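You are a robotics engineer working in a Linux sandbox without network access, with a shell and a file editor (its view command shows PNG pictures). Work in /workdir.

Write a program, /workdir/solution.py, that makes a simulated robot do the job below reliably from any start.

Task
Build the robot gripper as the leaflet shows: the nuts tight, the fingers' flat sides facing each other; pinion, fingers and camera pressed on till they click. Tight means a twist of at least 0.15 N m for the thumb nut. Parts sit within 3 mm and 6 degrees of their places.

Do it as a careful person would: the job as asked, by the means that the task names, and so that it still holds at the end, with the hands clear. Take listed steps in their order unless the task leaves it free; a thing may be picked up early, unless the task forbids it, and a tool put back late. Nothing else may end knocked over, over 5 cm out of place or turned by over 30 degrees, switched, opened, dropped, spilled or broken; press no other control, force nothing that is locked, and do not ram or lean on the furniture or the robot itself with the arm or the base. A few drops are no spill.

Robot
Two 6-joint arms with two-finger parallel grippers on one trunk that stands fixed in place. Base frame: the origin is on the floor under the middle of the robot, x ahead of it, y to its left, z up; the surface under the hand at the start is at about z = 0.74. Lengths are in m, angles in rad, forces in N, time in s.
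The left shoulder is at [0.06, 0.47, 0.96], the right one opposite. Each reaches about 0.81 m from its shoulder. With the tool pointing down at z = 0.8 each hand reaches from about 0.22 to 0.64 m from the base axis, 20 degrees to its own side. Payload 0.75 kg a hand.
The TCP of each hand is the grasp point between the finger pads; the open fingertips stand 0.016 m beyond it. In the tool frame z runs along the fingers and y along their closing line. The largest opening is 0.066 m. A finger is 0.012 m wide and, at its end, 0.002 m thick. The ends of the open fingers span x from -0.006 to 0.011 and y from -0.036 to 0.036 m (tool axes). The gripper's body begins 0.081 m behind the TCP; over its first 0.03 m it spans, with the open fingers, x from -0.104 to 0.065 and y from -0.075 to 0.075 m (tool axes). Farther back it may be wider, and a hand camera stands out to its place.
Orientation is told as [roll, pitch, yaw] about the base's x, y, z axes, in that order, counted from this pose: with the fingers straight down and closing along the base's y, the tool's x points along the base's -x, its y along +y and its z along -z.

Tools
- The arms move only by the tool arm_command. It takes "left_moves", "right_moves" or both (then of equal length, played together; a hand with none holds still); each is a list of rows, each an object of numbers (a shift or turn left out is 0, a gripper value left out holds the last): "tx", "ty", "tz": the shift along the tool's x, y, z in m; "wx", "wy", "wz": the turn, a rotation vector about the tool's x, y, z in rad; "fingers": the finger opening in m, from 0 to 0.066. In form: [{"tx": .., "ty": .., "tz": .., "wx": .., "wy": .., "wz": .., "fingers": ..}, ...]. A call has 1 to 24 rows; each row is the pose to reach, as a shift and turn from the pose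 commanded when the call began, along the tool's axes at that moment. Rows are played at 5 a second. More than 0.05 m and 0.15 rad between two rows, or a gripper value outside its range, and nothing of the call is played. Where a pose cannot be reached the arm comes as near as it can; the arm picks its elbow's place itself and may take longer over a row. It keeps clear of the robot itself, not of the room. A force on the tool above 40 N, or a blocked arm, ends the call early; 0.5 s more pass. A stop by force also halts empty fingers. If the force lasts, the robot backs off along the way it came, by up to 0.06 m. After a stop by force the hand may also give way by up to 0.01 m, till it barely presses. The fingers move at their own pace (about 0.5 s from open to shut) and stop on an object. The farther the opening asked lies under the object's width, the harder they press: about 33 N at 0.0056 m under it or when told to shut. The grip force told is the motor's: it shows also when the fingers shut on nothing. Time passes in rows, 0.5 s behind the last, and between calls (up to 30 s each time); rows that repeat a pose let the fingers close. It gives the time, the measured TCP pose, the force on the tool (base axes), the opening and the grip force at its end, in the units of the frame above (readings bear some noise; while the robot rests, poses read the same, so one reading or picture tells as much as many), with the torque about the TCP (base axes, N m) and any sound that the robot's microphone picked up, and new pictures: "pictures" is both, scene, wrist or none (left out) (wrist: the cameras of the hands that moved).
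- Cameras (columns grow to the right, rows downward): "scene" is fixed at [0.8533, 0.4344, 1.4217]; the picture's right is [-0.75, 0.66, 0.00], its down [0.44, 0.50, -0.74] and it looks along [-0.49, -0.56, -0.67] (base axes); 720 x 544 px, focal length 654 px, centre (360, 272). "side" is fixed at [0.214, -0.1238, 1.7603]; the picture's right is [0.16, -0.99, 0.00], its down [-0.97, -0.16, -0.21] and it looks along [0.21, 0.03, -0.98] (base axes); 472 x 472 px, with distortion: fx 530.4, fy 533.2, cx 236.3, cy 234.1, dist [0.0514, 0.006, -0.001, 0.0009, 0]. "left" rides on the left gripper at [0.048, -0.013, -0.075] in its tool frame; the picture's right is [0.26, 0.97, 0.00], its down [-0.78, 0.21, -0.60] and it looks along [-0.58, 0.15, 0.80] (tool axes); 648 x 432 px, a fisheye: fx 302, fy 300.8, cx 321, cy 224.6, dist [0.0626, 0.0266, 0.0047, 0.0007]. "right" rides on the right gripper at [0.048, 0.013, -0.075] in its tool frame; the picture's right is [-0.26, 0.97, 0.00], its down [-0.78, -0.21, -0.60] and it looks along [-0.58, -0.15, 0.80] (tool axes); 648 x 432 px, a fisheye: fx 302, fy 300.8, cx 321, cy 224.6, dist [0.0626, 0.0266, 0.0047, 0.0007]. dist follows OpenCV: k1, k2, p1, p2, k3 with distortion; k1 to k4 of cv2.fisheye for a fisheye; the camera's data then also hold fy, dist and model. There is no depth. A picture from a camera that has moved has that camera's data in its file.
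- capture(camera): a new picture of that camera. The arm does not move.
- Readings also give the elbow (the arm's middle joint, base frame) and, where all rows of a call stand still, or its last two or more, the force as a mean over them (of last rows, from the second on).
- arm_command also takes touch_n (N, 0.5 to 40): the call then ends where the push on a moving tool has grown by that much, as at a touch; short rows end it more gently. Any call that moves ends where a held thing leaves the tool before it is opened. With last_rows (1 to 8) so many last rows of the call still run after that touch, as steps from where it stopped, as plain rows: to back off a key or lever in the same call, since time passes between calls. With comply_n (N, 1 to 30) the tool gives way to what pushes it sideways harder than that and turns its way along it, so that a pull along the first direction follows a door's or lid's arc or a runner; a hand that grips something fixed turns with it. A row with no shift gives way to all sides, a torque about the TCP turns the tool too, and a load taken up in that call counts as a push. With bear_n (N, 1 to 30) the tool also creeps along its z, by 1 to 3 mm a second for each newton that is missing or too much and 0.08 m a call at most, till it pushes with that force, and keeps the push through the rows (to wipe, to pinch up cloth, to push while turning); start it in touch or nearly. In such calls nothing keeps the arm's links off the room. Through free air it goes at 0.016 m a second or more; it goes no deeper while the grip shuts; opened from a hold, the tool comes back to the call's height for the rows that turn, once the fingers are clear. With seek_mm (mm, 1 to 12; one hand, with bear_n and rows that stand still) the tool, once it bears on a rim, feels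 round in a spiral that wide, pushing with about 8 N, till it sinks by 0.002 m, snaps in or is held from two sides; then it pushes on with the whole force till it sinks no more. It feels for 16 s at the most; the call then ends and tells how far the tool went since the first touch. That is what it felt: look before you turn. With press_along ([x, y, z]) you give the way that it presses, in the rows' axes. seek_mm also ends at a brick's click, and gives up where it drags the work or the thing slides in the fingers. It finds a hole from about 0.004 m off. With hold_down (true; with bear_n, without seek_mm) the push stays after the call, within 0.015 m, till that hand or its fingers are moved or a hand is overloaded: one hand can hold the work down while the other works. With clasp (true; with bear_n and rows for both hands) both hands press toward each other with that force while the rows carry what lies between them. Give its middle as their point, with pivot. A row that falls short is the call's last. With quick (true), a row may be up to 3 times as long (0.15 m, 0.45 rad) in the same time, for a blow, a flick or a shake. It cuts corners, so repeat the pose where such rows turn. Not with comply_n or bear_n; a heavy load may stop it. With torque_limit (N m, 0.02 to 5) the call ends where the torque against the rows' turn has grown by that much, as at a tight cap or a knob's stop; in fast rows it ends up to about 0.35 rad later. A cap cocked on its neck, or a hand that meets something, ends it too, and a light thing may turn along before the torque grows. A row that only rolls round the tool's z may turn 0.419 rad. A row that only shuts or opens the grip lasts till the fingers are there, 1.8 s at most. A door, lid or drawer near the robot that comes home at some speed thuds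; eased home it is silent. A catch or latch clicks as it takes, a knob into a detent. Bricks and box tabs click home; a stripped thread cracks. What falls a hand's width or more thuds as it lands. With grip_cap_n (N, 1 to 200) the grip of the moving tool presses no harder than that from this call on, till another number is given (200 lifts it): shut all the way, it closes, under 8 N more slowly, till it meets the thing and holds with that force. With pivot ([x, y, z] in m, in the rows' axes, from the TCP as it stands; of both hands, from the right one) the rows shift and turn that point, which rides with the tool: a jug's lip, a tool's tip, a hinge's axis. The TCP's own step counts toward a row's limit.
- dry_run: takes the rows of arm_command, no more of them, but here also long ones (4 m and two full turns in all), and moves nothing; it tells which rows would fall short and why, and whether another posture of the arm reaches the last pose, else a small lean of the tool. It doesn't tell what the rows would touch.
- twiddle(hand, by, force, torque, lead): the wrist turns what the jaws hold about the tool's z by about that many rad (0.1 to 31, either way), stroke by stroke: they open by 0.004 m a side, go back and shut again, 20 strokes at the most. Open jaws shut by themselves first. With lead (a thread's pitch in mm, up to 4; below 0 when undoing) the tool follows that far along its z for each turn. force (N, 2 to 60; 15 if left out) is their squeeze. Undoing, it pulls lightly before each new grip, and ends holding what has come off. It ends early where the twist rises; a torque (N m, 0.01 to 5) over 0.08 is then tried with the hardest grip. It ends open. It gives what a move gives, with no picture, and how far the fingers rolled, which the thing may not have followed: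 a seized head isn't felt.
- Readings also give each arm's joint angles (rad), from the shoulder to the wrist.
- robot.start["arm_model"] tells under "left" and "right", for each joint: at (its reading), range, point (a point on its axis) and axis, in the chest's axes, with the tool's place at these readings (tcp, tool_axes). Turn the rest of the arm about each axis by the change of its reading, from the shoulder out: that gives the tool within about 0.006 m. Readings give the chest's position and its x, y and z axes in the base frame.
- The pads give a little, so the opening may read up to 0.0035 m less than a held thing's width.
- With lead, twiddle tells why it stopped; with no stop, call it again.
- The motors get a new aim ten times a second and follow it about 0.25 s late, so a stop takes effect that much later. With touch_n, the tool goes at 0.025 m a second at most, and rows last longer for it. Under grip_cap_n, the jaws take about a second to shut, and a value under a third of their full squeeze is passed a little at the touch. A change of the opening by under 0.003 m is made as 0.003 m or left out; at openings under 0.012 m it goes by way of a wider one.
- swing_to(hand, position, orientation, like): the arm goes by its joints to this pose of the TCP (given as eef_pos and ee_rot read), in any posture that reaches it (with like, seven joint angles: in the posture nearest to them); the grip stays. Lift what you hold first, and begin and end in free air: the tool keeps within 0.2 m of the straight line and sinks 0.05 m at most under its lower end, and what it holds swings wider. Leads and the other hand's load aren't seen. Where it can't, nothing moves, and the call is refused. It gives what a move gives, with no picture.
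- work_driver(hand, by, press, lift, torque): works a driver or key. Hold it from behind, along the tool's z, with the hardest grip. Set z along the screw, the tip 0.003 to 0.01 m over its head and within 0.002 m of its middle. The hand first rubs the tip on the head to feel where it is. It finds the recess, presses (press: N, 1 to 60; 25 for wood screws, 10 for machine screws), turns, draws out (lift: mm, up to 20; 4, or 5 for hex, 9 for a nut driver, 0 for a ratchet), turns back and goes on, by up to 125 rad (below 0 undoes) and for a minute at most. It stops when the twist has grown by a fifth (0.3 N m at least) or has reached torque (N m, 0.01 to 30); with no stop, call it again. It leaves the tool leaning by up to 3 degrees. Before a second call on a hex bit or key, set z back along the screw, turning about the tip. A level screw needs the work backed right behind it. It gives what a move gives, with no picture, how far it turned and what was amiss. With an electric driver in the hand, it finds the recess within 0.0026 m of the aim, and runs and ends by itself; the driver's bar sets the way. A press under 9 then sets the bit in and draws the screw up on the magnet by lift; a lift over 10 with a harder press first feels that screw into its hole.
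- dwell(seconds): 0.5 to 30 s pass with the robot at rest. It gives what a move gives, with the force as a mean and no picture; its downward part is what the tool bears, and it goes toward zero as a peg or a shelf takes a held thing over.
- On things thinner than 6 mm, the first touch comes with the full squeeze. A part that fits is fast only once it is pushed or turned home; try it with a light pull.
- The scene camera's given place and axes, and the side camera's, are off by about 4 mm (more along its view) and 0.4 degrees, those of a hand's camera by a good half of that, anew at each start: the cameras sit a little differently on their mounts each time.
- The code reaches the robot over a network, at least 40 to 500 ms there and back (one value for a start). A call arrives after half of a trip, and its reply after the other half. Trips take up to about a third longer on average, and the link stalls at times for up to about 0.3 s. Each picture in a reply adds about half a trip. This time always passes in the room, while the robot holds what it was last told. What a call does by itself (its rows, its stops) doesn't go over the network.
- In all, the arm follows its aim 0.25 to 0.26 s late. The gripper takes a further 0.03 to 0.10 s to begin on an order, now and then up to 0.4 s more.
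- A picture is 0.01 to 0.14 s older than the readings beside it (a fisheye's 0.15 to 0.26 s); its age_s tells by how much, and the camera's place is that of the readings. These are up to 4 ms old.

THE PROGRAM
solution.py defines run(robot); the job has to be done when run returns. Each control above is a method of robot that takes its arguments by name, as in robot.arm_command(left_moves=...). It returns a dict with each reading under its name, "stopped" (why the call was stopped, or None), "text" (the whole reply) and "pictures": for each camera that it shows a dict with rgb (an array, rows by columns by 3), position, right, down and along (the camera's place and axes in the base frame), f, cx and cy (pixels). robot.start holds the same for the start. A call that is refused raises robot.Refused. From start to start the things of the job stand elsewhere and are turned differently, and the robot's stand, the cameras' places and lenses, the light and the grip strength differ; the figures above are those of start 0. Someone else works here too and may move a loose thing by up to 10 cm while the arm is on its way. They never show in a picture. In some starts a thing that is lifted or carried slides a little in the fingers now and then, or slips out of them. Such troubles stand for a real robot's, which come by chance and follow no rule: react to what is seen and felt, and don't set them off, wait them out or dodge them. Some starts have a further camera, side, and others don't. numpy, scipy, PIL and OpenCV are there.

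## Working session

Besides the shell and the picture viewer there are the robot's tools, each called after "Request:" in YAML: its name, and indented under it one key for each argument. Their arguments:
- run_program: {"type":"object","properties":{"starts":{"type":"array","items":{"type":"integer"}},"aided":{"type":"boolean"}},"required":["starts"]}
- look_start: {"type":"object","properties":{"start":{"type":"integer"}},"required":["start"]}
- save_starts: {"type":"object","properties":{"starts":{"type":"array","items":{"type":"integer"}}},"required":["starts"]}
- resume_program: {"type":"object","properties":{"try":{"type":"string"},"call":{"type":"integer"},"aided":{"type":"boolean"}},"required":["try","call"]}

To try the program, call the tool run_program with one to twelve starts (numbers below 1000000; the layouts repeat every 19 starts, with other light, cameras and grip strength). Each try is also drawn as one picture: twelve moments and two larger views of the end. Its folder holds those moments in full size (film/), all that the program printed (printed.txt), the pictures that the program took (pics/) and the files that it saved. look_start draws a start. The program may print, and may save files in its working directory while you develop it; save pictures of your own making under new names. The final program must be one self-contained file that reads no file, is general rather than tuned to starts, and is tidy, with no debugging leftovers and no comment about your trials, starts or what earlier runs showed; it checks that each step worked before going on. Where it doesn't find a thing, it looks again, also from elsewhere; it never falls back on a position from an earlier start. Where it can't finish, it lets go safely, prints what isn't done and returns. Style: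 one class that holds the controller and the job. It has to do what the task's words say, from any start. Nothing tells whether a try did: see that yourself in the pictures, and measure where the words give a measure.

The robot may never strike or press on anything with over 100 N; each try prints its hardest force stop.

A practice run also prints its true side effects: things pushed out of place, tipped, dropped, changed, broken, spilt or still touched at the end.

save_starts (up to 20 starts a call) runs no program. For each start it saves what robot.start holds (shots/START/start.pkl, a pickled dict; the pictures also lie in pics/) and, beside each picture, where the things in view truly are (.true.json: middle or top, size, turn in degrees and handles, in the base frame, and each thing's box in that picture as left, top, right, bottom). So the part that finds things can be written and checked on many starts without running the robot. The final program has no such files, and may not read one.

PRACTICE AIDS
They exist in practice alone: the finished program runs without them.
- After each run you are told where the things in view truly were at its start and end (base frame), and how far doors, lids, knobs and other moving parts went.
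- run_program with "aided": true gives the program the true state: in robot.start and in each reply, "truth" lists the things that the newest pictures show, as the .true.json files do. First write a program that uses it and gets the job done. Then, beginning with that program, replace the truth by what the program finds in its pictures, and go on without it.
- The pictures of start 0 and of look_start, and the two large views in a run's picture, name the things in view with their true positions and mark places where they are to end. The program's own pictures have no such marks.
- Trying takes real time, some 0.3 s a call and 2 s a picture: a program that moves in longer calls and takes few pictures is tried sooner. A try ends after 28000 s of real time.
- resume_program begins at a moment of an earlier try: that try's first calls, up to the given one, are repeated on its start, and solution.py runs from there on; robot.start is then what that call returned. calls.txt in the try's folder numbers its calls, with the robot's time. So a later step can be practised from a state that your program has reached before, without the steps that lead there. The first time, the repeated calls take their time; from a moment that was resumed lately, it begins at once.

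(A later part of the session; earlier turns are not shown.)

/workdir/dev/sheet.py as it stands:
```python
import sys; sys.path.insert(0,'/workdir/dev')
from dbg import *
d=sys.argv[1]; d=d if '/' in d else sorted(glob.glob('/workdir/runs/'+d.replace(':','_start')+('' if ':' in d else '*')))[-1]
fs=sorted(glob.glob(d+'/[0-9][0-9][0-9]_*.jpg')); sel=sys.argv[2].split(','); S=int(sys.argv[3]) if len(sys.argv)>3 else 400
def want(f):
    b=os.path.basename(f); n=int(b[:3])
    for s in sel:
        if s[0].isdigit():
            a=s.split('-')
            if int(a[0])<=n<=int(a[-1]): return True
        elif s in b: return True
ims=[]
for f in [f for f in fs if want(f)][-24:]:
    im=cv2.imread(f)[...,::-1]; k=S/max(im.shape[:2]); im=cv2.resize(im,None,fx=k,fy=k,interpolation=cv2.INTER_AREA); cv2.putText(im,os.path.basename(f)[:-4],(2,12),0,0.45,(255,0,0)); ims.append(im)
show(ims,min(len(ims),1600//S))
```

View /workdir/runs/033_start0/film.png

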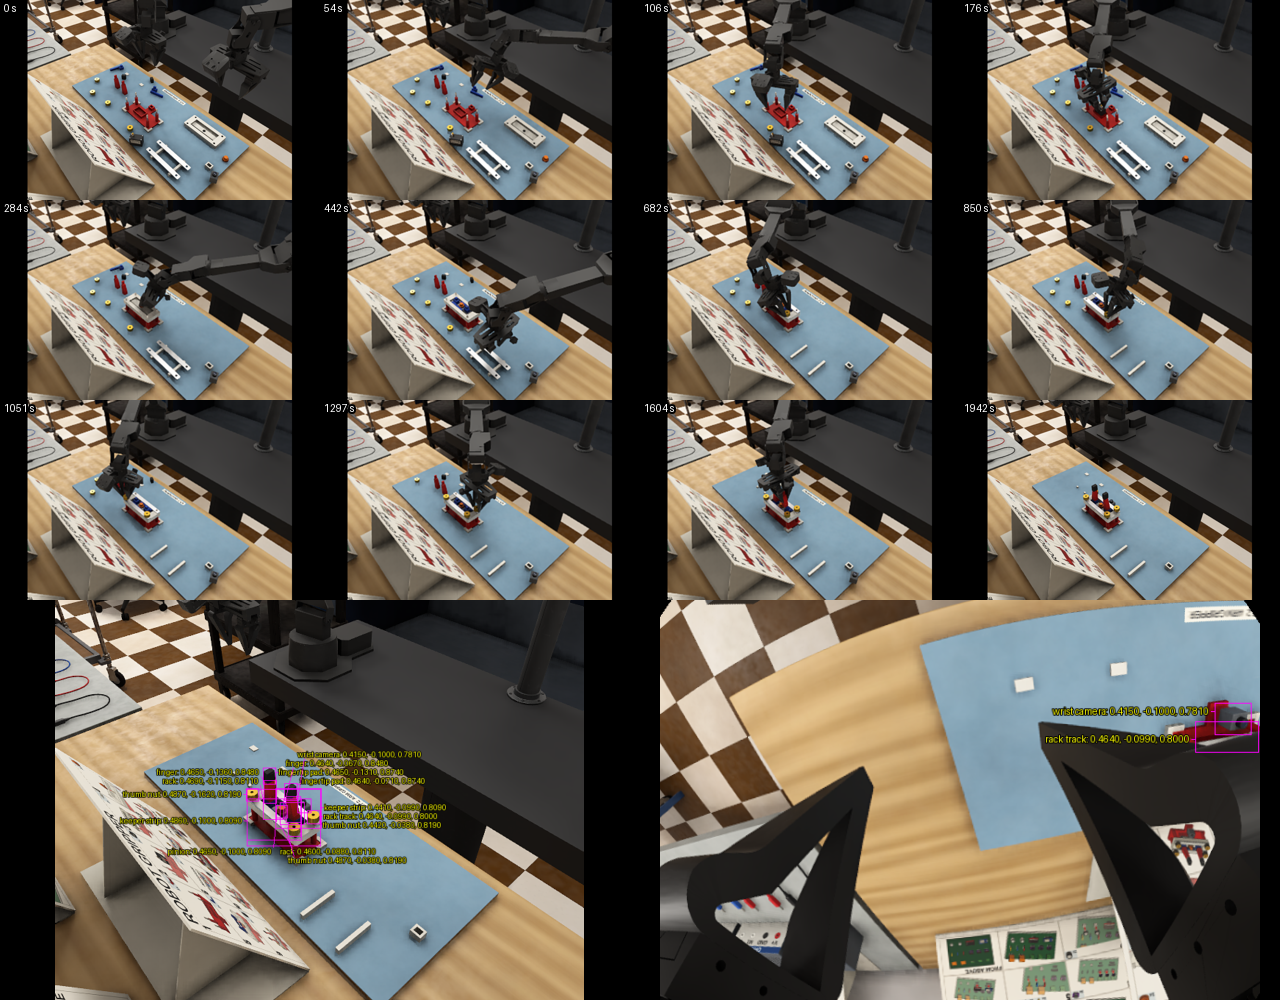

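```bash
cd /workdir; grep -vE "^\[[0-9 ]+\]  |ck |base |inspect|hover|down " runs/033_start0/log.txt | cut -c1-165 | awk 'NR<=135'
```

```text
[1 2] anchor right True [ 0 -1  3  1 -7  0]
[3 5] anchor left True [0 0 0 0 0 0]
[31 98] survey 10
[31 98] ready rms 0.80 [ 468.2 -101.4  749.3    0.     0.    -0.2] 16 []
[39 133] shut right [-0.3 -0.9  0.  -0.1  0.   0.2] open 44.0 of 45.0 32.6
[45 149] MOVE servo right final [0, 0] elbow [np.float64(1.02), np.float64(0.93)] w 24 [ 0.  0. 23.]
[48 158] shut right [ 0.4 -0.9  1.1  0.1 -0.1  0. ] open 22.9 of 24.0 32.3
[52 170] TRY servo 1 [-0.8  0.4] aim [0. 0.] z 4.2 [-0.2  0.4  0.2] enc 805.3 Fz 1.6 bias [ 0.6 -0.3  0.8] 
[53 173] TRY servo 2 [0.3 0.2] aim [0. 0.] z -5.1 [ 0.2  0.  -0. ] enc 796.1 Fz 2.6 bias [ 0.4 -0.4  0.8] 
[55 176] SINK left 0.2 F [-5.2 -3.3  7.3] [-1 22  5  3 -5 -4] 
[56 177] PRESS 10 dz -0.2 F [8.6 6.9 9.3] 
[57 178] HOME [0.1 0.  0.6] [ 0.3 -0.2 -0. ] F [-0.3 -0.4  1.3] False
[60 182] PLACED servo sup 0.72 n 341 [-0.2 -0.2  0.4] [-0.4  0.4 -0.1] #18
[60 182] DONE 0 servo cpu 32 mem 225
[64 195] shut right [ 0.4  0.7  1.4  0.   0.2 -0.2] open 58.9 of 60.0 32.9
[73 216] SINK left 0.1 F [-2.3 -3.   7.2] [ 1 21  5  2 -3 -3] 
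[74 218] PRESS 10 dz -0.0 F [0.6 1.2 7.9] 
[75 219] HOME [-0.1  0.6  0.5] [-0.1  0.6  0.2] F [-3.3 -1.1 -1.6] False
[80 230] MOVE pinion left final [37, 38] elbow [np.float64(1.34), np.float64(0.63)] w 13 [ 0.  0. 13.]
[83 243] shut left [ 0.2 -0.2  0.7 -0.1 -0.2 -0.1] open 15.5 of 13.0 33.7
[86 253] TRY pinion 1 [ 1.5 -1.1] aim [0. 0.] z 2.8 [ 0.  -0.3 -0.7] enc 831.8 Fz 2.7 bias [-1.2  0.8  1.8] 
[87 256] TRY pinion 2 [ 0.8 -0.6] aim [0. 0.] z -0.5 [-0.8 -0.7 -0.1] enc 828.2 Fz 5.3 bias [-1.7  1.2  1.8] 
[88 259] TRY pinion 3 [-0.5 -0.9] aim [0. 0.] z -0.0 [ 0.1  0.2 -0.2] enc 828.6 Fz 6.0 bias [-1.4  1.5  1.8] 
[89 262] TRY pinion 4 [-0.3 -1. ] aim [0.  0.2] z -0.1 [ 0.2  0.  -0.1] enc 828.7 Fz 4.8 bias [-1.3  2.   1.8] 
[90 265] TRY pinion 5 [-0.6 -0.9] aim [0.  0.2] z -0.1 [-0.2 -0.2  0.4] enc 828.7 Fz 5.8 bias [-1.1  2.4  1.8] 
[91 268] TRY pinion 6 [0.8 0.6] aim [0.  0.2] z 0.0 [-0.6 -0.2  0. ] enc 828.9 Fz 6.4 bias [-1.4  2.2  1.8] 
[92 271] TRY pinion 7 [-1.6  0.9] aim [-0.2  0.2] z -0.1 [ 0.1 -0.1  0. ] enc 828.9 Fz 6.0 bias [-0.9  2.   1.8] 
[93 274] TRY pinion 8 [-1.5  0.9] aim [-0.2  0.2] z -0.2 [0. 0. 0.] enc 828.8 Fz 7.4 bias [-0.5  1.8  1.8] 
[94 278] TRY pinion 9 [ 1.2 -0.3] aim [0.  0.2] z -0.1 [-0.7 -0.7  0.2] enc 828.9 Fz 6.4 bias [-0.8  1.9  1.8] 
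[95 281] TRY pinion 10 [-0.3  1.2] aim [-0.2  0.2] z -0.2 [0.1 0.2 0. ] enc 828.8 Fz 5.8 bias [-0.8  1.6  1.8] 
[96 284] TRY pinion 11 [0.6 1. ] aim [0.  0.2] z -0.2 [ 0.1 -0.1  0.2] enc 829.0 Fz 4.5 bias [-1.   1.3  1.8] 
[97 287] TRY pinion 12 [-0.4 -0.2] aim [-0.2  0. ] z -0.3 [-0.   0.   0.2] enc 829.0 Fz 5.0 bias [-0.9  1.3  1.8] 
[98 290] TRY pinion 13 [-1.3  1. ] aim [0.  0.2] z -0.3 [0.2 0.3 0.1] enc 828.5 Fz 7.2 bias [-0.5  1.1  1.8] 
[99 293] TRY pinion 14 [-0.2  0.2] aim [0.  0.2] z -0.2 [-0.1  0.   0.1] enc 828.8 Fz 5.7 bias [-0.4  1.1  1.8] 
[100 296] TRY pinion 15 [-0.5  1.1] aim [0.2 0. ] z -0.2 [-0.1  0.1 -0. ] enc 828.9 Fz 5.4 bias [-0.2  0.8  1.8] 
[101 299] TRY pinion 16 [ 0.2 -0.9] aim [0.2 0. ] z -0.8 [-0.2 -0.4 -0.1] enc 828.5 Fz 5.0 bias [-0.1  1.1  1.8] 
[102 302] TRY pinion 17 [-0.3  0.3] aim [0.2 0.2] z -0.2 [-0.  -0.   0.2] enc 828.9 Fz 5.8 bias [0.  1.1 1.8] 
[103 305] TRY pinion 18 [ 0.4 -0.8] aim [0.5 0. ] z -1.0 [0.  0.1 0. ] enc 828.3 Fz 3.6 bias [0.1 1.3 1.8] 
[104 308] TRY pinion 19 [1.1 0.3] aim [0.5 0.2] z -0.1 [-0.3 -0.2  0.2] enc 829.2 Fz 4.9 bias [-0.1  1.3  1.8] 
[105 312] TRY pinion 20 [-0.2  0.4] aim [0.2 0.2] z -0.3 [0.4 0.5 0.2] enc 828.8 Fz 6.4 bias [0.  1.3 1.8] 
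[106 315] TRY pinion 21 [-0.5 -0.4] aim [-1.  -0.2] z -0.3 [-0.2 -0.2  0.1] enc 828.9 Fz 5.6 bias [-0.1  1.3  1.8] 
[107 318] TRY pinion 22 [0.2 1.9] aim [0.5 0.2] z -0.2 [0.1 0.  0.2] enc 828.9 Fz 5.7 bias [-0.   0.8  1.8] 
[108 321] TRY pinion 23 [0.  0.8] aim [0.5 0.2] z -0.2 [-0.   0.3  0.2] enc 828.7 Fz 6.4 bias [0.1 0.6 1.8] 
[109 324] TRY pinion 24 [-0.6 -0.4] aim [-1.2 -0.2] z -0.2 [-0.2 -0.2  0. ] enc 828.7 Fz 5.3 bias [-0.1  0.6  1.8] 
[110 327] TRY pinion 25 [0.2 0.1] aim [0.8 0. ] z -0.2 [ 0.1  0.2 -0.1] enc 829.0 Fz 5.9 bias [0.1 0.6 1.8] 
[111 330] TRY pinion 26 [-1.2 -0.6] aim [-1.2 -0.2] z -0.2 [-0.2 -0.1 -0.1] enc 828.9 Fz 5.9 bias [0.1 0.6 1.8] 
[112 333] TRY pinion 27 [ 0.2 -0.4] aim [ 1.  -0.2] z -5.4 [0.5 0.  0. ] enc 824.1 Fz 3.9 bias [0.4 0.8 1.8] 
[113 334] SINK left -0.4 F [-3.8  5.7  6. ] [ 3 21  9 -6 -3  6] 
[114 336] PRESS 14 dz -0.6 F [ 4.2 -6.8 11.6] 
[115 337] PRESS 21 dz -1.3 F [ 5.8 -7.2 19. ] ['heard: snap']
[116 339] HOME [-0.3  0.7 -0.8] [-0.1 -0.1 -0.5] F [ 7.  -9.3  0.7] True
[119 344] PLACED pinion sup 0.68 n 160 [ 0.6 -0.8 -1. ] [ 0.5  0.3 -0.1] #96
[119 344] DONE 2 pinion cpu 49 mem 225
[125 360] shut right [ 0.6  0.3  0.1 -0.3 -0.1 -0.2] open 19.2 of 20.0 32.8
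[131 374] SINK left -1.0 F [-4.6 -2.9  5.8] [ 1 19  7 -1 -4  0] 
[132 375] PRESS 10 dz -0.1 F [1.2 1.2 9.1] 
[133 376] HOME [ 0.5  1.5 -0.4] [ 0.6 -0.3 -0.3] F [7.3 6.  2.4] False
[133 376] LINE 1.5
[134 378] LINE 2.1
[135 379] LINE 1.5
[136 381] LINE 1.3
[144 399] shut right [ 0.2  0.4  0.7 -0.2  0.   0.1] open 19.2 of 20.0 32.6
[150 415] SINK left 0.4 F [ 3.3  3.2 10.2] [-2 21  9  3 -5  3] 
[151 417] PRESS 10 dz -0.1 F [ 5.8  6.5 10.7] 
[152 418] HOME [-7.   2.2  1.1] [ 1.3 19.2  1. ] F [4.5 4.9 1.6] False
[152 418] LINE 2.2
[153 420] LINE 1.0
[154 422] LINE 0.8
[164 448] shut left [ 0.6 -0.8  2.1 -0.2 -0.   0. ] open 13.9 of 15.0 33.2
[170 460] MOVE keeper right final [0, 0] elbow [np.float64(1.01), np.float64(0.7)] w 15 [0.  0.  3.5]
[174 475] shut right [ 0.7 -0.9 -0.7  0.  -0.2  0.1] open 13.9 of 15.0 33.6
[178 488] TRY keeper 1 [ 0.2 -0.8] aim [0. 0.] z 1.8 [-0.2  0.8 -0.2] enc 836.2 Fz 1.6 bias [-0.2  0.5  2.3] 
[179 491] TRY keeper 2 [0.3 0.7] aim [0. 0.] z -4.8 [-0.4  0.2  0.1] enc 830.1 Fz 2.5 bias [-0.4  0.4  2.3] 
[180 492] SINK left 2.4 F [2.5 1.2 2.6] [ 2 19  0  3  4  2] 
[181 494] HOME [-0.3  0.4  0.8] [0.  0.4 0.1] F [ 9.1  8.  -0.4] False
[184 498] PLACED keeper sup 0.90 n 186 [0.1 0.1 1. ] [ 0.8  0.1 -0.2] #151
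[184 498] DONE 5 keeper cpu 70 mem 233
[189 520] shut left [ 1.5 -0.6 -0.1  0.3  0.4 -0.1] open 13.9 of 15.0 33.1
[196 540] MOVE keeper right final [0, 0] elbow [np.float64(1.03), np.float64(0.97)] w 15 [0.  0.  3.5]
[203 563] shut right [ 1.2 -0.9 -0.3 -0.3 -0.2  0.3] open 13.9 of 15.0 32.3
[206 571] TRY keeper 1 [0.2 0.3] aim [0. 0.] z 5.4 [0.2 0.5 0. ] enc 840.1 Fz 2.9 bias [-0.2 -0.1 -0.3] 
[207 574] TRY keeper 2 [0.5 0.2] aim [0. 0.] z -5.2 [0.1 0.2 0.1] enc 829.1 Fz 2.3 bias [-0.4 -0.2 -0.3] 
[208 576] SINK left 2.5 F [0.2 0.3 2.5] [ 2 13 10  1 -4  3] 
[209 577] HOME [0.5 0.3 2.3] [0.2 0.4 0.1] F [ 0.   0.1 -1.3] False
[212 581] PLACED keeper sup 0.87 n 211 [ 0.1 -0.2  0.1] [0.  0.5 0.1] #168
[212 581] DONE 6 keeper cpu 85 mem 235
[213 583] MOVE nut right final [15, 15] elbow [np.float64(0.54), np.float64(0.75)] w 22 [ 0.  0. 10.]
[217 600] shut right [ 0.4 -0.5  0.7  0.4  0.  -0.1] open 20.5 of 21.5 32.6
[221 615] TRY nut 1 [ 0.2 -0.1] aim [0. 0.] z 7.3 [ 0.9 -1.3 -0.3] enc 842.4 Fz 2.6 bias [-0.2  0.  -1.9] 
[222 618] TRY nut 2 [0.  0.6] aim [0. 0.] z -0.1 [-0.  -1.   0.4] enc 836.5 Fz 9.9 bias [-0.2  0.2 -1.9] 
[224 622] PULL [0.5 0.6 6.1] [0.2 0.3 6.1] rise 2.7 4
[234 647] STROKE right tilt 29 18 of 18 turns 0.46 False 19.5
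[239 660] STROKE right tilt 29 18 of 18 turns 0.83 False 19.5
[244 674] STROKE right tilt 29 18 of 18 turns 1.20 False 19.5
[249 688] STROKE right tilt 29 18 of 18 turns 1.57 False 19.5
[254 701] STROKE right tilt 29 18 of 18 turns 1.94 False 19.5
[259 714] STROKE right tilt 29 18 of 18 turns 2.32 False 19.5
[264 729] STROKE right tilt 29 18 of 18 turns 2.69 False 19.5
[269 743] STROKE right tilt 29 18 of 18 turns 3.06 False 19.5
[274 756] STROKE right tilt 29 18 of 18 turns 3.43 False 19.5
[279 768] STROKE right tilt 29 18 of 18 turns 3.81 False 19.5
[284 781] STROKE right tilt 29 18 of 18 turns 4.18 False 19.5
[289 794] STROKE right tilt 29 18 of 18 turns 4.55 False 19.5
[294 808] STROKE right tilt 29 18 of 18 turns 4.92 False 19.5
[299 823] STROKE right tilt 29 18 of 18 turns 5.30 False 19.5
[304 836] STROKE right tilt 29 18 of 18 turns 5.67 False 19.5
[310 851] anchor right True [ 0  2 -3  0  4  1]
[311 852] STROKE right tilt 29 18 of 18 turns 6.04 True 19.5
[314 856] PLACED nut sup 0.76 n 155 [-1.5  0.5  1.4] [ 0.1  0.1 -0.3] #184
[314 856] DONE 7 nut cpu 95 mem 235
[315 860] MOVE nut right final [0, 0] elbow [np.float64(1.06), np.float64(0.99)] w 22 [ 0.  0. 10.]
[319 870] shut right [-0.7  0.8  0.2  0.  -0.   0. ] open 20.5 of 21.5 33.7
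[322 880] TRY nut 1 [ 0.5 -0.1] aim [0. 0.] z 5.4 [-0.1  0.5  0.2] enc 844.6 Fz 2.4 bias [-0.4  0.1 -0.4] 
[323 882] TRY nut 2 [-0.4  0.3] aim [0. 0.] z 0.3 [-0.4  0.2 -0.1] enc 838.8 Fz 7.4 bias [-0.3 -0.  -0.4] 
[325 888] PULL [0.6 0.8 6.8] [0.5 0.8 6.8] rise 1.6 15
[334 916] STROKE right tilt 0 40 of 40 turns 1.14 False 19.5
[341 940] STROKE right tilt 0 40 of 40 turns 1.97 False 20.8
[348 963] STROKE right tilt 0 40 of 40 turns 2.79 False 19.2
[355 986] STROKE right tilt 0 40 of 40 turns 3.62 False 20.8
[362 1009] STROKE right tilt 0 40 of 40 turns 4.45 False 20.1
[369 1032] STROKE right tilt 0 40 of 40 turns 5.28 False 19.5
[384 1066] STROKE right tilt 0 40 of 40 turns 6.10 True 19.2
[387 1070] PLACED nut sup 0.79 n 150 [0.2 0.2 0.6] [ 0.6 -0.1 -0.2] #200
[387 1070] DONE 8 nut cpu 104 mem 235
[388 1072] MOVE nut right final [7, 8] elbow [np.float64(1.1), np.float64(0.73)] w 22 [ 0.  0. 10.]
[392 1087] shut right [-0.4  0.5  1.1 -0.   0.1 -0. ] open 20.8 of 21.5 32.9
[395 1097] TRY nut 1 [-1.8 -1.9] aim [0. 0.] z 3.8 [ 0.1 -0.2  0.2] enc 842.4 Fz 1.7 bias [1.4 1.5 0.9] 
[396 1100] TRY nut 2 [1.2 2.2] aim [0. 0.] z 0.4 [ 0.7 -0.8 -0.3] enc 838.4 Fz 10.4 bias [0.8 0.4 0.9] 
[397 1102] PULL [1.2 2.2 7.8] [ 1.2  2.3 10.7] rise 3.7 0
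[399 1106] TRY nut 3 [-0.9 -0.7] aim [0. 0.] z -0.2 [ 0.4 -0.1  0.2] enc 838.5 Fz 7.7 bias [1.1 0.6 0.9] 
[401 1112] PULL [0.  0.2 6.7] [-0.1 -0.3  6.5] rise 2.6 15
[410 1139] STROKE right tilt 0 40 of 40 turns 1.14 False 19.5
[417 1162] STROKE right tilt 0 40 of 40 turns 1.97 False 20.5
[424 1184] STROKE right tilt 0 40 of 40 turns 2.79 False 19.5
[431 1208] STROKE right tilt 0 40 of 40 turns 3.62 False 20.5
```

```bash
cd /workdir; L=runs/033_start0/log.txt; grep -E "^\[(30[5-9]|31[01]|37[0-9]|38[0-4]|45[0-9]|460|52[0-8]) " $L | grep -E "turned|creep|STROKE" | cut -c1-150; grep -E "stopped|heard" runs/033_start0/calls.log | cut -c1-220; grep -E "^\[(5[3-9][0-9]|6[0-9][0-9]|7[0-9][0-9]) " $L | grep -vE "\]   (hold|assem)|\] (ck|inspect|hover|down) " | cut -c1-150
```

```text
[310 851]   turned stopped in row 19 (right hand): the torque grew by the amoun twist -0.02 [ 0  2 -3  0  4  1] [ 6.2 10.8  0.7] [-0.11, 0.17, -0.06]
[311 852]   creep 1 twist 0.28 q5 1.415 [  2  22 -13   4   8  27] [-0.06, -0.16, 0.3] 19.5 
[311 852] STROKE right tilt 29 18 of 18 turns 6.04 True 19.5
[376 1056]   turned  twist 0.18 [-2 -9  4  2  1 21] [ 3.7  3.8 -3.5] [-0.03, -0.28, 0.2]
[377 1057]   creep 1 twist 0.19 q5 2.406 [-1 -9  4 -1  1 21] [-0.08, 0.22, 0.17] 20.8 
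[378 1058]   creep 2 twist 0.10 q5 2.465 [-3 15  0  5 -3 13] [-0.15, 0.1, 0.13] 20.5 
[379 1059]   creep 3 twist 0.07 q5 2.519 [ -4  14  14   5 -10   9] [-0.1, 0.08, 0.1] 20.5 
[380 1061]   creep 4 twist 0.02 q5 2.573 [-3 13 13  3 -9  5] [-0.07, -0.04, 0.07] 20.1 
[381 1062]   creep 5 twist -0.02 q5 2.627 [ -3  12  14   3 -10   1] [0.0, -0.09, -0.02] 19.8 
[382 1063]   creep 6 twist 0.09 q5 2.666 [-2 11 13  0 -5 12] [-0.2, 0.19, 0.12] 19.5 
[383 1064]   creep 7 twist 0.16 q5 2.710 [-3 11 12  2 -3 19] [-0.11, -0.06, 0.18] 19.5 
[384 1066]   creep 8 twist 0.28 q5 2.748 [-4 12 13  7 -3 31] [-0.09, 0.06, 0.28] 19.2 
[384 1066] STROKE right tilt 0 40 of 40 turns 6.10 True 19.2
[452 1277]   turned  twist 0.03 [  1 -13  11   2  -4   6] [ 7.6  7.7 -0.6] [0.16, -0.14, 0.09]
[452 1277] STROKE right tilt 0 40 of 40 turns 6.10 False 19.5
[459 1293]   turned stopped in row 5 (right hand): the torque grew by the amount twist 0.02 [ 0 -1  2 -1 -2  4] [-1.5 -0.6  0. ] [0.09, -0.03, 0.01]
[460 1294]   creep 1 twist 0.28 q5 -2.268 [ 0  2  5  1 -8 31] [0.16, -0.05, 0.29] 20.8 
[460 1294] STROKE right tilt 0 4 of 40 turns 6.19 True 20.8
[526 1504]   turned stopped in row 17 (right hand): the torque grew by the amoun twist -0.04 [-1 -1  1  2 -2 -2] [1.1 1.7 0.2] [0.08, 0.11, 0.01]
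[527 1505]   creep 1 twist 0.18 q5 2.319 [-2 -2  3  5 -3 21] [0.19, -0.18, 0.2] 20.5 
[528 1507]   creep 2 twist 0.27 q5 2.360 [-2 15  6  9 -7 29] [-0.11, 0.1, 0.33] 20.5 
[528 1507] STROKE right tilt 0 40 of 40 turns 6.10 True 20.5
115 337.4 arm_command ['heard: snap']
309 850.0 arm_command ['stopped in row 19 (right hand): the torque grew by the amount asked; the commanded pose is now the measured one']
458 1292.4 arm_command ['stopped in row 5 (right hand): the torque grew by the amount asked; the commanded pose is now the measured one']
525 1503.3 arm_command ['stopped in row 17 (right hand): the torque grew by the amount asked; the commanded pose is now the measured one']
544 1541.6 arm_command ['heard: snap']
577 1621.6 arm_command ['stops so far: 1, the hardest at 48 N', 'stopped in row 3 (right hand): the force on the tool passed its limit at 48 N (the readings are from after the stop); the commanded pose is now the measure
587 1637.9 arm_command ['stops so far: 2, the hardest at 48 N', 'stopped in row 3 (right hand): the force on the tool passed its limit at 48 N (the readings are from after the stop); the commanded pose is now the measure
621 1722.5 arm_command ['stops so far: 3, the hardest at 48 N', 'stopped in row 3 (left hand): the force on the tool passed its limit at 47 N (the readings are from after the stop); the commanded pose is now the measured
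636 1759.2 arm_command ['heard: snap', 'stops so far: 3, the hardest at 48 N']
712 1931.3 arm_command ['heard: snap', 'stops so far: 3, the hardest at 48 N']
[531 1510] PLACED nut sup 0.74 n 147 [0.2 0.4 0.8] [0.1 0.6 0.3] #236
[531 1510] DONE 10 nut cpu 122 mem 235
[532 1512] MOVE finger right final [0, 0] elbow [np.float64(1.55), np.float64(0.94)] w 16 [ 0. -3. 25.]
[535 1520] shut right [ 0.3  0.1 -0.3 -0.2  0.  -0.2] open 14.9 of 16.0 33.1
[538 1529]   slider -1 sup 0.50 n 43 [ 0.2  6.5 -0. ] [ 0.  -0.   0.1] #242
[539 1532]   slider -1 sup 0.63 n 47 [0.2 6.6 0. ] [-0.  -0.   0.1] #245
[539 1532] TRY finger 1 [-1.2 -1.3] aim [0. 0.] z 3.5 [-0.3  0.4  0.2] enc 865.4 Fz 2.2 bias [0.9 0.9 1.2] 
[540 1536]   slider -1 sup 0.50 n 57 [0.3 7.6 0.1] [-0.  -0.1  0.3] #248
[540 1536] TRY finger 2 [0.5 0.5] aim [0. 0.] z -4.4 [ 0.5 -0.4  0.5] enc 857.8 Fz 3.1 bias [0.6 0.2 1.2] 
[542 1539] SINK left -0.4 F [-1.3 -1.3  7.1] [  0  17  12   5 -10   0] 
[543 1540] PRESS 14 dz -0.3 F [-3.6 -2.4 11.1] 
[544 1542] PRESS 21 dz -1.1 F [ 6.3  6.  20.1] ['heard: snap']
[545 1543]   slider -1 sup 0.46 n 17 [0.4 7.8 0. ] [-0.  -0.   0.3] #251
[545 1543] HOME [ 0.3  0.  -1.5] [ 0.1 -0.2  0.7] F [-3.5 -3.4 -1.4] True
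[545 1543] LINE 7.8
[546 1545]   slider -1 sup 0.44 n 17 [-0.2  5.5  0. ] [-0.   0.  -0.1] #254
[546 1545] LINE 5.1
[547 1548]   slider -1 sup 0.49 n 18 [-0.3  3.8 -0. ] [ 0.   0.  -0.2] #257
[547 1548] LINE 3.3
[548 1549]   slider -1 sup 0.49 n 18 [-0.3  3.3 -0. ] [ 0.   0.  -0.2] #260
[548 1549] LINE 2.5
[549 1551]   slider -1 sup 0.48 n 18 [-0.3  2.8 -0. ] [ 0.  -0.  -0.2] #263
[552 1556] PLACED finger sup 0.74 n 277 [ 0.8  2.9 -1.1] [ 0.2  0.1 -0.2] #265
[552 1556] DONE 11 finger cpu 128 mem 235
[553 1559] MOVE finger right final [7, 8] elbow [np.float64(1.71), np.float64(0.81)] w 16 [ 0. -3. 25.]
[557 1571] shut right [ 0.1 -0.5  1.6 -0.1 -0.1 -0.3] open 14.9 of 16.0 32.8
[559 1578]   slider 1 sup 0.57 n 26 [ 0.5 -6.2 -0. ] [-0.   0.  -0.4] #271
[560 1581]   slider 1 sup 0.26 n 47 [ 0.3 -6.4 -0. ] [-0.   0.  -0.2] #274
[560 1581] TRY finger 1 [0.8 0.4] aim [0. 0.] z 4.9 [0.3 0.1 0.3] enc 865.5 Fz 2.4 bias [-0.4 -0.3 -0.1] 
[561 1584]   slider 1 sup 0.25 n 11 [ 0.1 -9.5  0. ] [-0. -0. -0.] #277
[561 1584] TRY finger 2 [1.2 0.9] aim [0. 0.] z -0.9 [ 0.2 -0.3 -0.1] enc 859.3 Fz 10.5 bias [-1.1 -0.8 -0.1] 
[562 1588]   slider 1 sup 0.34 n 46 [ 0.4 -6.4 -0. ] [-0.   0.  -0.2] #280
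[562 1588] TRY finger 3 [0.1 0.2] aim [0. 0.] z -0.9 [ 0.1 -0.3  0. ] enc 859.2 Fz 11.6 bias [-1.2 -0.8 -0.1] 
[563 1591]   slider 1 sup 0.30 n 47 [ 0.5 -5.9 -0. ] [-0.   0.  -0.4] #283
[563 1591] TRY finger 4 [0.3 0.2] aim [-0.2 -0.2] z -0.8 [ 0.2 -0.3 -0.2] enc 859.3 Fz 10.0 bias [-1.2 -1.  -0.1] 
[564 1594]   slider 1 sup 0.34 n 59 [ 0.5 -6.3 -0. ] [-0.   0.1 -0.3] #286
[564 1594] TRY finger 5 [-0.8 -0.2] aim [-0.2 -0.2] z -0.7 [ 0.1 -0.2 -0.3] enc 859.6 Fz 7.7 bias [-1.2 -1.  -0.1] 
[565 1597]   slider 1 sup 0.29 n 47 [ 0.3 -6.6 -0. ] [-0.   0.  -0.2] #289
[565 1597] TRY finger 6 [-0.1 -0.5] aim [ 0.  -0.5] z -0.6 [-0.2 -0.2  0.2] enc 859.6 Fz 8.4 bias [-1.  -1.  -0.1] 
[566 1601]   slider 1 sup 0.45 n 25 [ 0.5 -6.7 -0. ] [-0.   0.1 -0.3] #292
[566 1601] TRY finger 7 [-1.1  1.5] aim [-0.2  0.5] z -0.6 [ 0.3 -0.2  0. ] enc 859.3 Fz 6.9 bias [-0.9 -1.3 -0.1] 
[567 1604]   slider 1 sup 0.33 n 49 [ 0.3 -6.3  0. ] [ 0.   0.  -0.3] #295
[567 1604] TRY finger 8 [ 0.9 -1.5] aim [ 0.5 -0.5] z -1.4 [-0.  -0.1  0.2] enc 858.5 Fz 10.4 bias [-0.9 -1.1 -0.1] 
[568 1607]   slider 1 sup 0.25 n 59 [ 0.5 -6.5 -0. ] [-0.   0.1 -0.3] #298
[568 1607] TRY finger 9 [-0.4 -0.1] aim [-0.2  0.5] z -1.1 [ 0.1 -0.1  0.3] enc 858.7 Fz 10.6 bias [-0.8 -0.8 -0.1] 
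[569 1610]   slider 1 sup 0.28 n 59 [ 0.2 -7.4  0. ] [ 0.   0.  -0.2] #301
[569 1610] TRY finger 10 [-0.7 -2.1] aim [ 0.8 -0.2] z -5.5 [-0.6  0.4 -0.1] enc 854.7 Fz 2.4 bias [-0.3 -0.2 -0.1] 
[571 1613] SINK left -1.6 F [0.7 1.  5.1] [-1 16 12  4 -3 -5] 
[572 1615] PRESS 14 dz -0.1 F [-2.6 -1.8  9.9] 
[573 1616] PRESS 21 dz -0.3 F [ 7.6  7.1 19.5] 
[574 1618] PRESS 27 dz -0.6 F [ 2.5 -0.1 25.6] 
[575 1619] PRESS 32 dz -1.2 F [ 0.1  0.7 28.1] 
[576 1620] PRESS 36 dz -17.8 F [ 2.3  0.7 25.1] 
[578 1622] anchor right True [-1  2  2  1 -6 -1]
[578 1622] PRESS 36 dz -16.3 F [-6.7 -6.2 -0.4] ['stops so far: 1, the hardest at 48 N']
[579 1624]   slider 1 sup 0.26 n 156 [-0.1 -5.9 -0.1] [-0.   0.  -0.1] #304
[579 1624] HOME [ -2.4  -6.6 -16.9] [10.2  4.1  1.2] F [-6.9 -4.4 -1.7] False
[580 1628]   slider 1 sup 0.28 n 6 [-0.4 -9.2  0. ] [0.  0.  0.3] #307
[580 1628] TRY finger 11 [-0.   2.1] aim [0. 0.] z -4.8 [1.9 0.5 0. ] enc 856.1 Fz 3.2 bias [-0.1 -0.1 -0.1] ['stops so far: 1, the hardest at 48 N']
[582 1631] SINK left -3.9 F [2.9 2.6 3. ] [ 1  9  4 -1  0  3] ['stops so far: 1, the hardest at 48 N']
[583 1632] PRESS 14 dz -0.1 F [-4.8 -4.3 10.4] ['stops so far: 1, the hardest at 48 N']
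[584 1634] PRESS 21 dz -1.0 F [ 5.9  4.7 20.8] ['stops so far: 1, the hardest at 48 N']
[585 1635] PRESS 27 dz -6.7 F [ 0.8 -0.2 20.8] ['stops so far: 1, the hardest at 48 N']
[586 1637] PRESS 32 dz -17.9 F [ -8.1 -11.3  23.9] ['stops so far: 1, the hardest at 48 N']
[588 1639] anchor right True [0 0 0 0 0 2]
[588 1639] PRESS 36 dz -17.9 F [10.5 10.2  2.5] ['stops so far: 2, the hardest at 48 N']
[589 1640] TROUBLE the finger sits badly in the fingers
[596 1659] MOVE finger right down [0, 0] elbow [np.float64(1.63), np.float64(0.74)] w 16 [ 0. -3. 25.]
[599 1668] shut right [-0.4 -0.1  0.8  0.2 -0.  -0.1] open 14.9 of 16.0 32.9
[608 1692] MOVE finger left final [7, 83] elbow [np.float64(0.79), np.float64(0.98)] w 16 [ 0. -3. 25.]
[611 1700] shut left [-0.   0.3  0.  -0.2 -0.1  0.2] open 14.9 of 16.0 33.1
[613 1707]   slider 1 sup 0.29 n 162 [-0.3 -1.3 -0.6] [-0.1  0.1 -0. ] #320
[614 1710]   slider 1 sup 0.30 n 166 [ 0.1 -3.  -0.2] [-0.  -0.  -0.2] #323
[614 1710] TRY finger 1 [-1.8 -2.8] aim [0. 0.] z 3.9 [-0.5 -0.2 -1.8] enc 856.5 Fz 4.3 bias [1.3 2.3 0.8] ['stops so far: 2, the hardest at 48 N']
[615 1714]   slider 1 sup 0.46 n 140 [ 0.2 -3.8  0.8] [ 0.1 -0.2  0.1] #326
[615 1714] TRY finger 2 [-0.4 -3.3] aim [0. 0.] z -5.1 [-0.1  0.  -0.7] enc 847.6 Fz 1.1 bias [1.5 2.5 0.8] ['stops so far: 2, the hardest at 48 N']
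[617 1717] SINK left -0.2 F [-7.7  7.3  6.2] [-1 14  4 -1 -3  5] ['stops so far: 2, the hardest at 48 N']
[618 1719] PRESS 14 dz -0.4 F [-3.7  3.9 17.6] ['stops so far: 2, the hardest at 48 N']
[619 1720] PRESS 21 dz -0.8 F [ 1.9  0.9 25.1] ['stops so far: 2, the hardest at 48 N']
[620 1721] PRESS 27 dz -1.4 F [-4.4  6.7 35.8] ['stops so far: 2, the hardest at 48 N']
[622 1723] anchor left True [ 0 -1  3  0 -1  1]
[622 1723] PRESS 32 dz -0.6 F [ 0.4 -0.7 -0.3] ['stops so far: 3, the hardest at 48 N']
[623 1724]   slider 1 sup 0.22 n 94 [-0.1  0.2  0.3] [0.  0.1 0.2] #329
[623 1724] HOME [ 3.  -6.4  0.4] [3.4 1.3 1.6] F [ 0.8  0.  -0.3] False
[624 1728]   slider 1 sup 0.43 n 160 [ 0.  -1.5  0.5] [0.1 0.1 0.2] #332
[624 1728] TRY finger 3 [ 0.5 -1.4] aim [0. 0.] z 0.8 [-0.3 -0.   0.9] enc 852.5 Fz 7.2 bias [1.2 2.4 0.8] ['stops so far: 3, the hardest at 48 N']
[625 1731]   slider 1 sup 0.46 n 159 [ 0.4 -0.2  0.5] [0.1 0.1 0.2] #335
[625 1731] TRY finger 4 [ 0.1 -1.4] aim [0. 0.] z 0.6 [-0.2 -0.   0.6] enc 852.4 Fz 7.0 bias [1.  2.5 0.8] ['stops so far: 3, the hardest at 48 N']
[626 1734]   slider 1 sup 0.49 n 156 [0.4 1.  0.5] [0.1 0.2 0. ] #338
[626 1734] TRY finger 5 [ 0.  -0.9] aim [0. 0.] z 0.7 [ 0.1 -0.3  0.7] enc 852.6 Fz 6.2 bias [1.  2.5 0.8] ['stops so far: 3, the hardest at 48 N']
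[627 1737]   slider 1 sup 0.55 n 157 [0.4 1.8 0.5] [ 0.  -0.1  0.3] #341
[627 1737] TRY finger 6 [ 0.4 -1.1] aim [0.  0.2] z 0.6 [-0.2  0.1  0.2] enc 852.4 Fz 6.9 bias [0.9 2.7 0.8] ['stops so far: 3, the hardest at 48 N']
[628 1740]   slider 1 sup 0.50 n 156 [0.4 3.9 0.5] [ 0.1 -0.1 -0. ] #344
[628 1740] TRY finger 7 [ 0.4 -1.8] aim [0.  0.2] z 0.6 [-0.  -0.3  0.2] enc 852.5 Fz 6.4 bias [0.8 2.7 0.8] ['stops so far: 3, the hardest at 48 N']
[629 1744]   slider 1 sup 0.49 n 155 [-0.   6.3  0.5] [ 0.1 -0.1  0.8] #347
[629 1744] TRY finger 8 [-0.4 -2.3] aim [0.  0.2] z 0.7 [-0.2 -0.  -0.1] enc 852.4 Fz 8.2 bias [1.  2.7 0.8] ['stops so far: 3, the hardest at 48 N']
[630 1747]   slider 1 sup 0.71 n 125 [0.8 7.9 0.6] [-0.  -0.3  0.1] #350
[630 1747] TRY finger 9 [-0.2 -0.9] aim [0.  0.2] z -1.0 [ 0.1 -0.1  0. ] enc 850.9 Fz 5.6 bias [0.9 2.5 0.8] ['stops so far: 3, the hardest at 48 N']
[631 1750]   slider 1 sup 0.74 n 151 [0.5 8.3 0.6] [ 0.  -0.2  0.1] #353
[631 1750] TRY finger 10 [-1.1  0.2] aim [0.  0.2] z -0.1 [ 0.1 -0.1  0.2] enc 851.7 Fz 6.7 bias [1.4 2.4 0.8] ['stops so far: 3, the hardest at 48 N'
[632 1753]   slider 1 sup 0.76 n 71 [-0.1  9.6  0.6] [ 0.1 -0.1  0. ] #356
[632 1753] TRY finger 11 [-0.2 -0.3] aim [0.  0.2] z -4.7 [0.4 0.3 0.1] enc 847.1 Fz 4.5 bias [1.6 2.2 0.8] ['stops so far: 3, the hardest at 48 N']
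[634 1756] SINK left 1.0 F [-7.2  5.   7.1] [  2  23 -10   4  -3  -1] ['stops so far: 3, the hardest at 48 N']
[635 1758] PRESS 14 dz -0.6 F [ 1.9  1.2 14.2] ['stops so far: 3, the hardest at 48 N']
[636 1759] PRESS 21 dz -1.2 F [-7.7  6.8 26.9] ['heard: snap', 'stops so far: 3, the hardest at 48 N']
[637 1760]   slider 1 sup 0.47 n 32 [0.5 8.9 0.6] [ 0.1 -0.  -0.3] #359
[637 1760] HOME [ 0.4 -1.5  0.3] [0.8 0.7 1.4] F [ 8.6 -6.5 -2.1] True
[637 1760] LINE 7.3
[638 1763]   slider 1 sup 0.38 n 50 [0.4 3.7 0.5] [ 0.1 -0.1 -0.2] #362
[638 1763] LINE 1.3
[639 1765]   slider 1 sup 0.39 n 49 [0.4 2.9 0.4] [ 0.1 -0.1 -0.1] #365
[639 1765] LINE 0.6
[642 1769] PLACED finger sup 0.84 n 249 [0.3 0.3 0. ] [-0.3  0.1  0.8] #367
[642 1769] DONE 12 finger cpu 151 mem 235
[644 1776] open end 0.71 1
[644 1776] MOVE pad right final [0, 0] elbow [np.float64(1.98), np.float64(0.91)] w 18 [ 0.  0. 11.]
[648 1785] shut right [-1.1 -0.4  0.5 -0.2 -0.1 -0.3] open 16.7 of 18.0 32.6
[650 1791]   slider -1 sup 0.65 n 240 [ 0.4 -8.9  0.1] [-0.1  0.2  0.3] #373
[651 1794]   slider -1 sup 0.68 n 255 [ 0.3 -9.2  0.1] [-0.1  0.7  0.1] #376
[651 1794] TRY pad 1 [-3.8  0.3] aim [0. 0.] z 3.6 [-0.7  0.1 -0. ] enc 906.6 Fz 2.5 bias [ 2.7 -0.2  0.9] ['stops so far: 3, the hardest at 48 N']
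[652 1797]   slider -1 sup 0.64 n 215 [ 0.8 -9.  -0. ] [-0.1  0.6  0.6] #379
[652 1797] TRY pad 2 [0.  0.7] aim [0. 0.] z -2.5 [0.1 0.1 0.1] enc 900.6 Fz 9.7 bias [ 2.5 -0.7  0.9] ['stops so far: 3, the hardest at 48 N']
[655 1802] SINK left -1.3 F [3.1 2.6 9.8] [-2 19  6 -3 -5  4] ['stops so far: 3, the hardest at 48 N']
[656 1803] PRESS 12 dz -0.1 F [ 2.   2.3 13. ] ['stops so far: 3, the hardest at 48 N']
[657 1805] PRESS 22 dz -0.3 F [-1.2 -1.  19.5] ['stops so far: 3, the hardest at 48 N']
[658 1806]   slider -1 sup 0.61 n 204 [ 0.8 -8.1  0. ] [-0.   0.4  0.7] #382
[658 1806] HOME [-0.   1.2  1.6] [-3.   0.2 -0.4] F [8.8 7.8 4.5] False
[658 1806] LINE -6.9
[659 1809]   slider -1 sup 0.54 n 194 [ 0.8 -4.  -0. ] [-0.   0.7  0.6] #385
[659 1809] LINE -2.3
[660 1810]   slider -1 sup 0.56 n 192 [ 0.7 -3.6 -0. ] [0.  0.8 0.5] #388
[660 1810] LINE -2.1
[661 1812]   slider -1 sup 0.54 n 200 [ 0.8 -3.6 -0. ] [-0.   0.7  0.6] #391
[661 1812] LINE -2.1
[662 1813]   slider -1 sup 0.56 n 193 [ 0.7 -3.5  0. ] [0.  0.7 0.5] #394
[665 1818] PLACED pad sup 0.73 n 122 [ 1.  -2.8  0.9] [-0.   0.6 -0.1] #396
[665 1818] DONE 13 pad cpu 155 mem 235
[666 1821] open end 0.75 1
[666 1821] MOVE pad right final [7, 8] elbow [np.float64(1.81), np.float64(0.77)] w 18 [ 0.  0. 11.]
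[671 1834] shut right [-0.3 -1.4  1.3  0.   0.1 -0.2] open 16.7 of 18.0 33.1
[674 1843]   slider 1 sup 0.61 n 262 [ 0.6  2.1 -0. ] [-0.1  0.2 -0.4] #402
[675 1846]   slider 1 sup 0.63 n 196 [ 0.4  1.9 -0.2] [-0.1  0.2 -0.1] #405
[675 1846] TRY pad 1 [-3.5 -0.3] aim [0. 0.] z 1.8 [ 0.1  0.1 -0.1] enc 903.2 Fz 3.1 bias [2.9 0.4 2.3] ['stops so far: 3, the hardest at 48 N']
[676 1849]   slider 1 sup 0.60 n 175 [ 0.6  1.9 -0.2] [-0.1  0.4 -0.2] #408
[676 1849] TRY pad 2 [-0.   0.2] aim [0. 0.] z -3.9 [ 0.3 -0.3  0. ] enc 897.4 Fz 5.3 bias [2.6 0.2 2.3] ['stops so far: 3, the hardest at 48 N']
[679 1854] SINK left -1.9 F [ 5.6  5.5 11.7] [-2 27 -9  3 10  0] ['stops so far: 3, the hardest at 48 N']
[680 1855] PRESS 12 dz -0.3 F [ 8.6  7.7 14.6] ['stops so far: 3, the hardest at 48 N']
[681 1857] PRESS 22 dz -0.4 F [ 9.2  8.2 22.4] ['stops so far: 3, the hardest at 48 N']
[682 1858]   slider 1 sup 0.66 n 158 [-0.2  1.6 -0.1] [ 0.   0.1 -0.1] #411
[682 1858] HOME [-0.3 -0.1 -2.7] [ 1.3 -0.7  0. ] F [4.9 3.5 2.2] False
[682 1858] LINE 1.5
[683 1859]   slider 1 sup 0.46 n 159 [0.2 1.2 0.1] [-0.   0.4 -0.6] #414
[683 1859] LINE 0.7
[686 1865] PLACED pad sup 0.74 n 122 [0.  1.5 0.5] [ 0.6 -0.5 -0.4] #416
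[686 1865] DONE 14 pad cpu 159 mem 235
[689 1878] MOVE camera left down [0, 0] elbow [np.float64(1.34), np.float64(0.85)] w 26 [ 0.  0. 22.]
[692 1888] shut left [-0.2 -0.7  1.4  0.1 -0.  -0.2] open 24.8 of 26.0 33.4
[698 1899] MOVE camera right final [8, 8] elbow [np.float64(0.98), np.float64(1.21)] w 26 [ 0.  0. 22.]
[704 1914] shut right [-1.2  2.3  0.7 -0.3 -0.2 -0.2] open 24.8 of 26.0 32.7
[707 1922] TRY camera 1 [-4.4 -0.9] aim [0. 0.] z 0.8 [-0.3  0.4 -0. ] enc 803.7 Fz 1.0 bias [3.6 0.7 3.2] ['stops so far: 3, the hardest at 48 N']
[708 1925] TRY camera 2 [ 0.9 -0.1] aim [0. 0.] z -3.5 [ 0.3  0.2 -0.2] enc 800.1 Fz 3.7 bias [3.2 0.7 3.2] ['stops so far: 3, the hardest at 48 N']
[710 1928] SINK left 2.6 F [-2.6 -3.2 15. ] [ 1 28  0 -2 -5  7] ['stops so far: 3, the hardest at 48 N']
[711 1930] PRESS 14 dz -0.8 F [ 4.9  4.6 12.8] ['stops so far: 3, the hardest at 48 N']
[712 1931] PRESS 21 dz -4.3 F [ 7.9  8.2 14.7] ['heard: snap', 'stops so far: 3, the hardest at 48 N']
[713 1932] HOME [ 1.  -0.1 -0.6] [ 1.  -1.   0.2] F [4.1 4.2 2.1] True
[716 1937] PLACED camera sup 0.69 n 282 [0.9 0.4 0. ] [ 0.6 -1.8 -0.6] #434
[716 1937] DONE 15 camera cpu 167 mem 235
```

```bash
cd /workdir; ls runs/033_start0/pics | sed -n '1,4p;400,404p'; ls runs/033_start0/pics | wc -l; du -sh runs/033_start0; df -h /workdir | tail -1; python dev/sheet.py 033:0 241-242,247-248,270-271,276-277,300-301,303-304 400
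```

```text
000_left.json
000_left.png
000_right.json
000_right.png
643_right.png
652_right.json
652_right.png
654_right.json
654_right.png
524
198M	runs/033_start0
/dev/vda        252G  3.9G   78G   5% /
```

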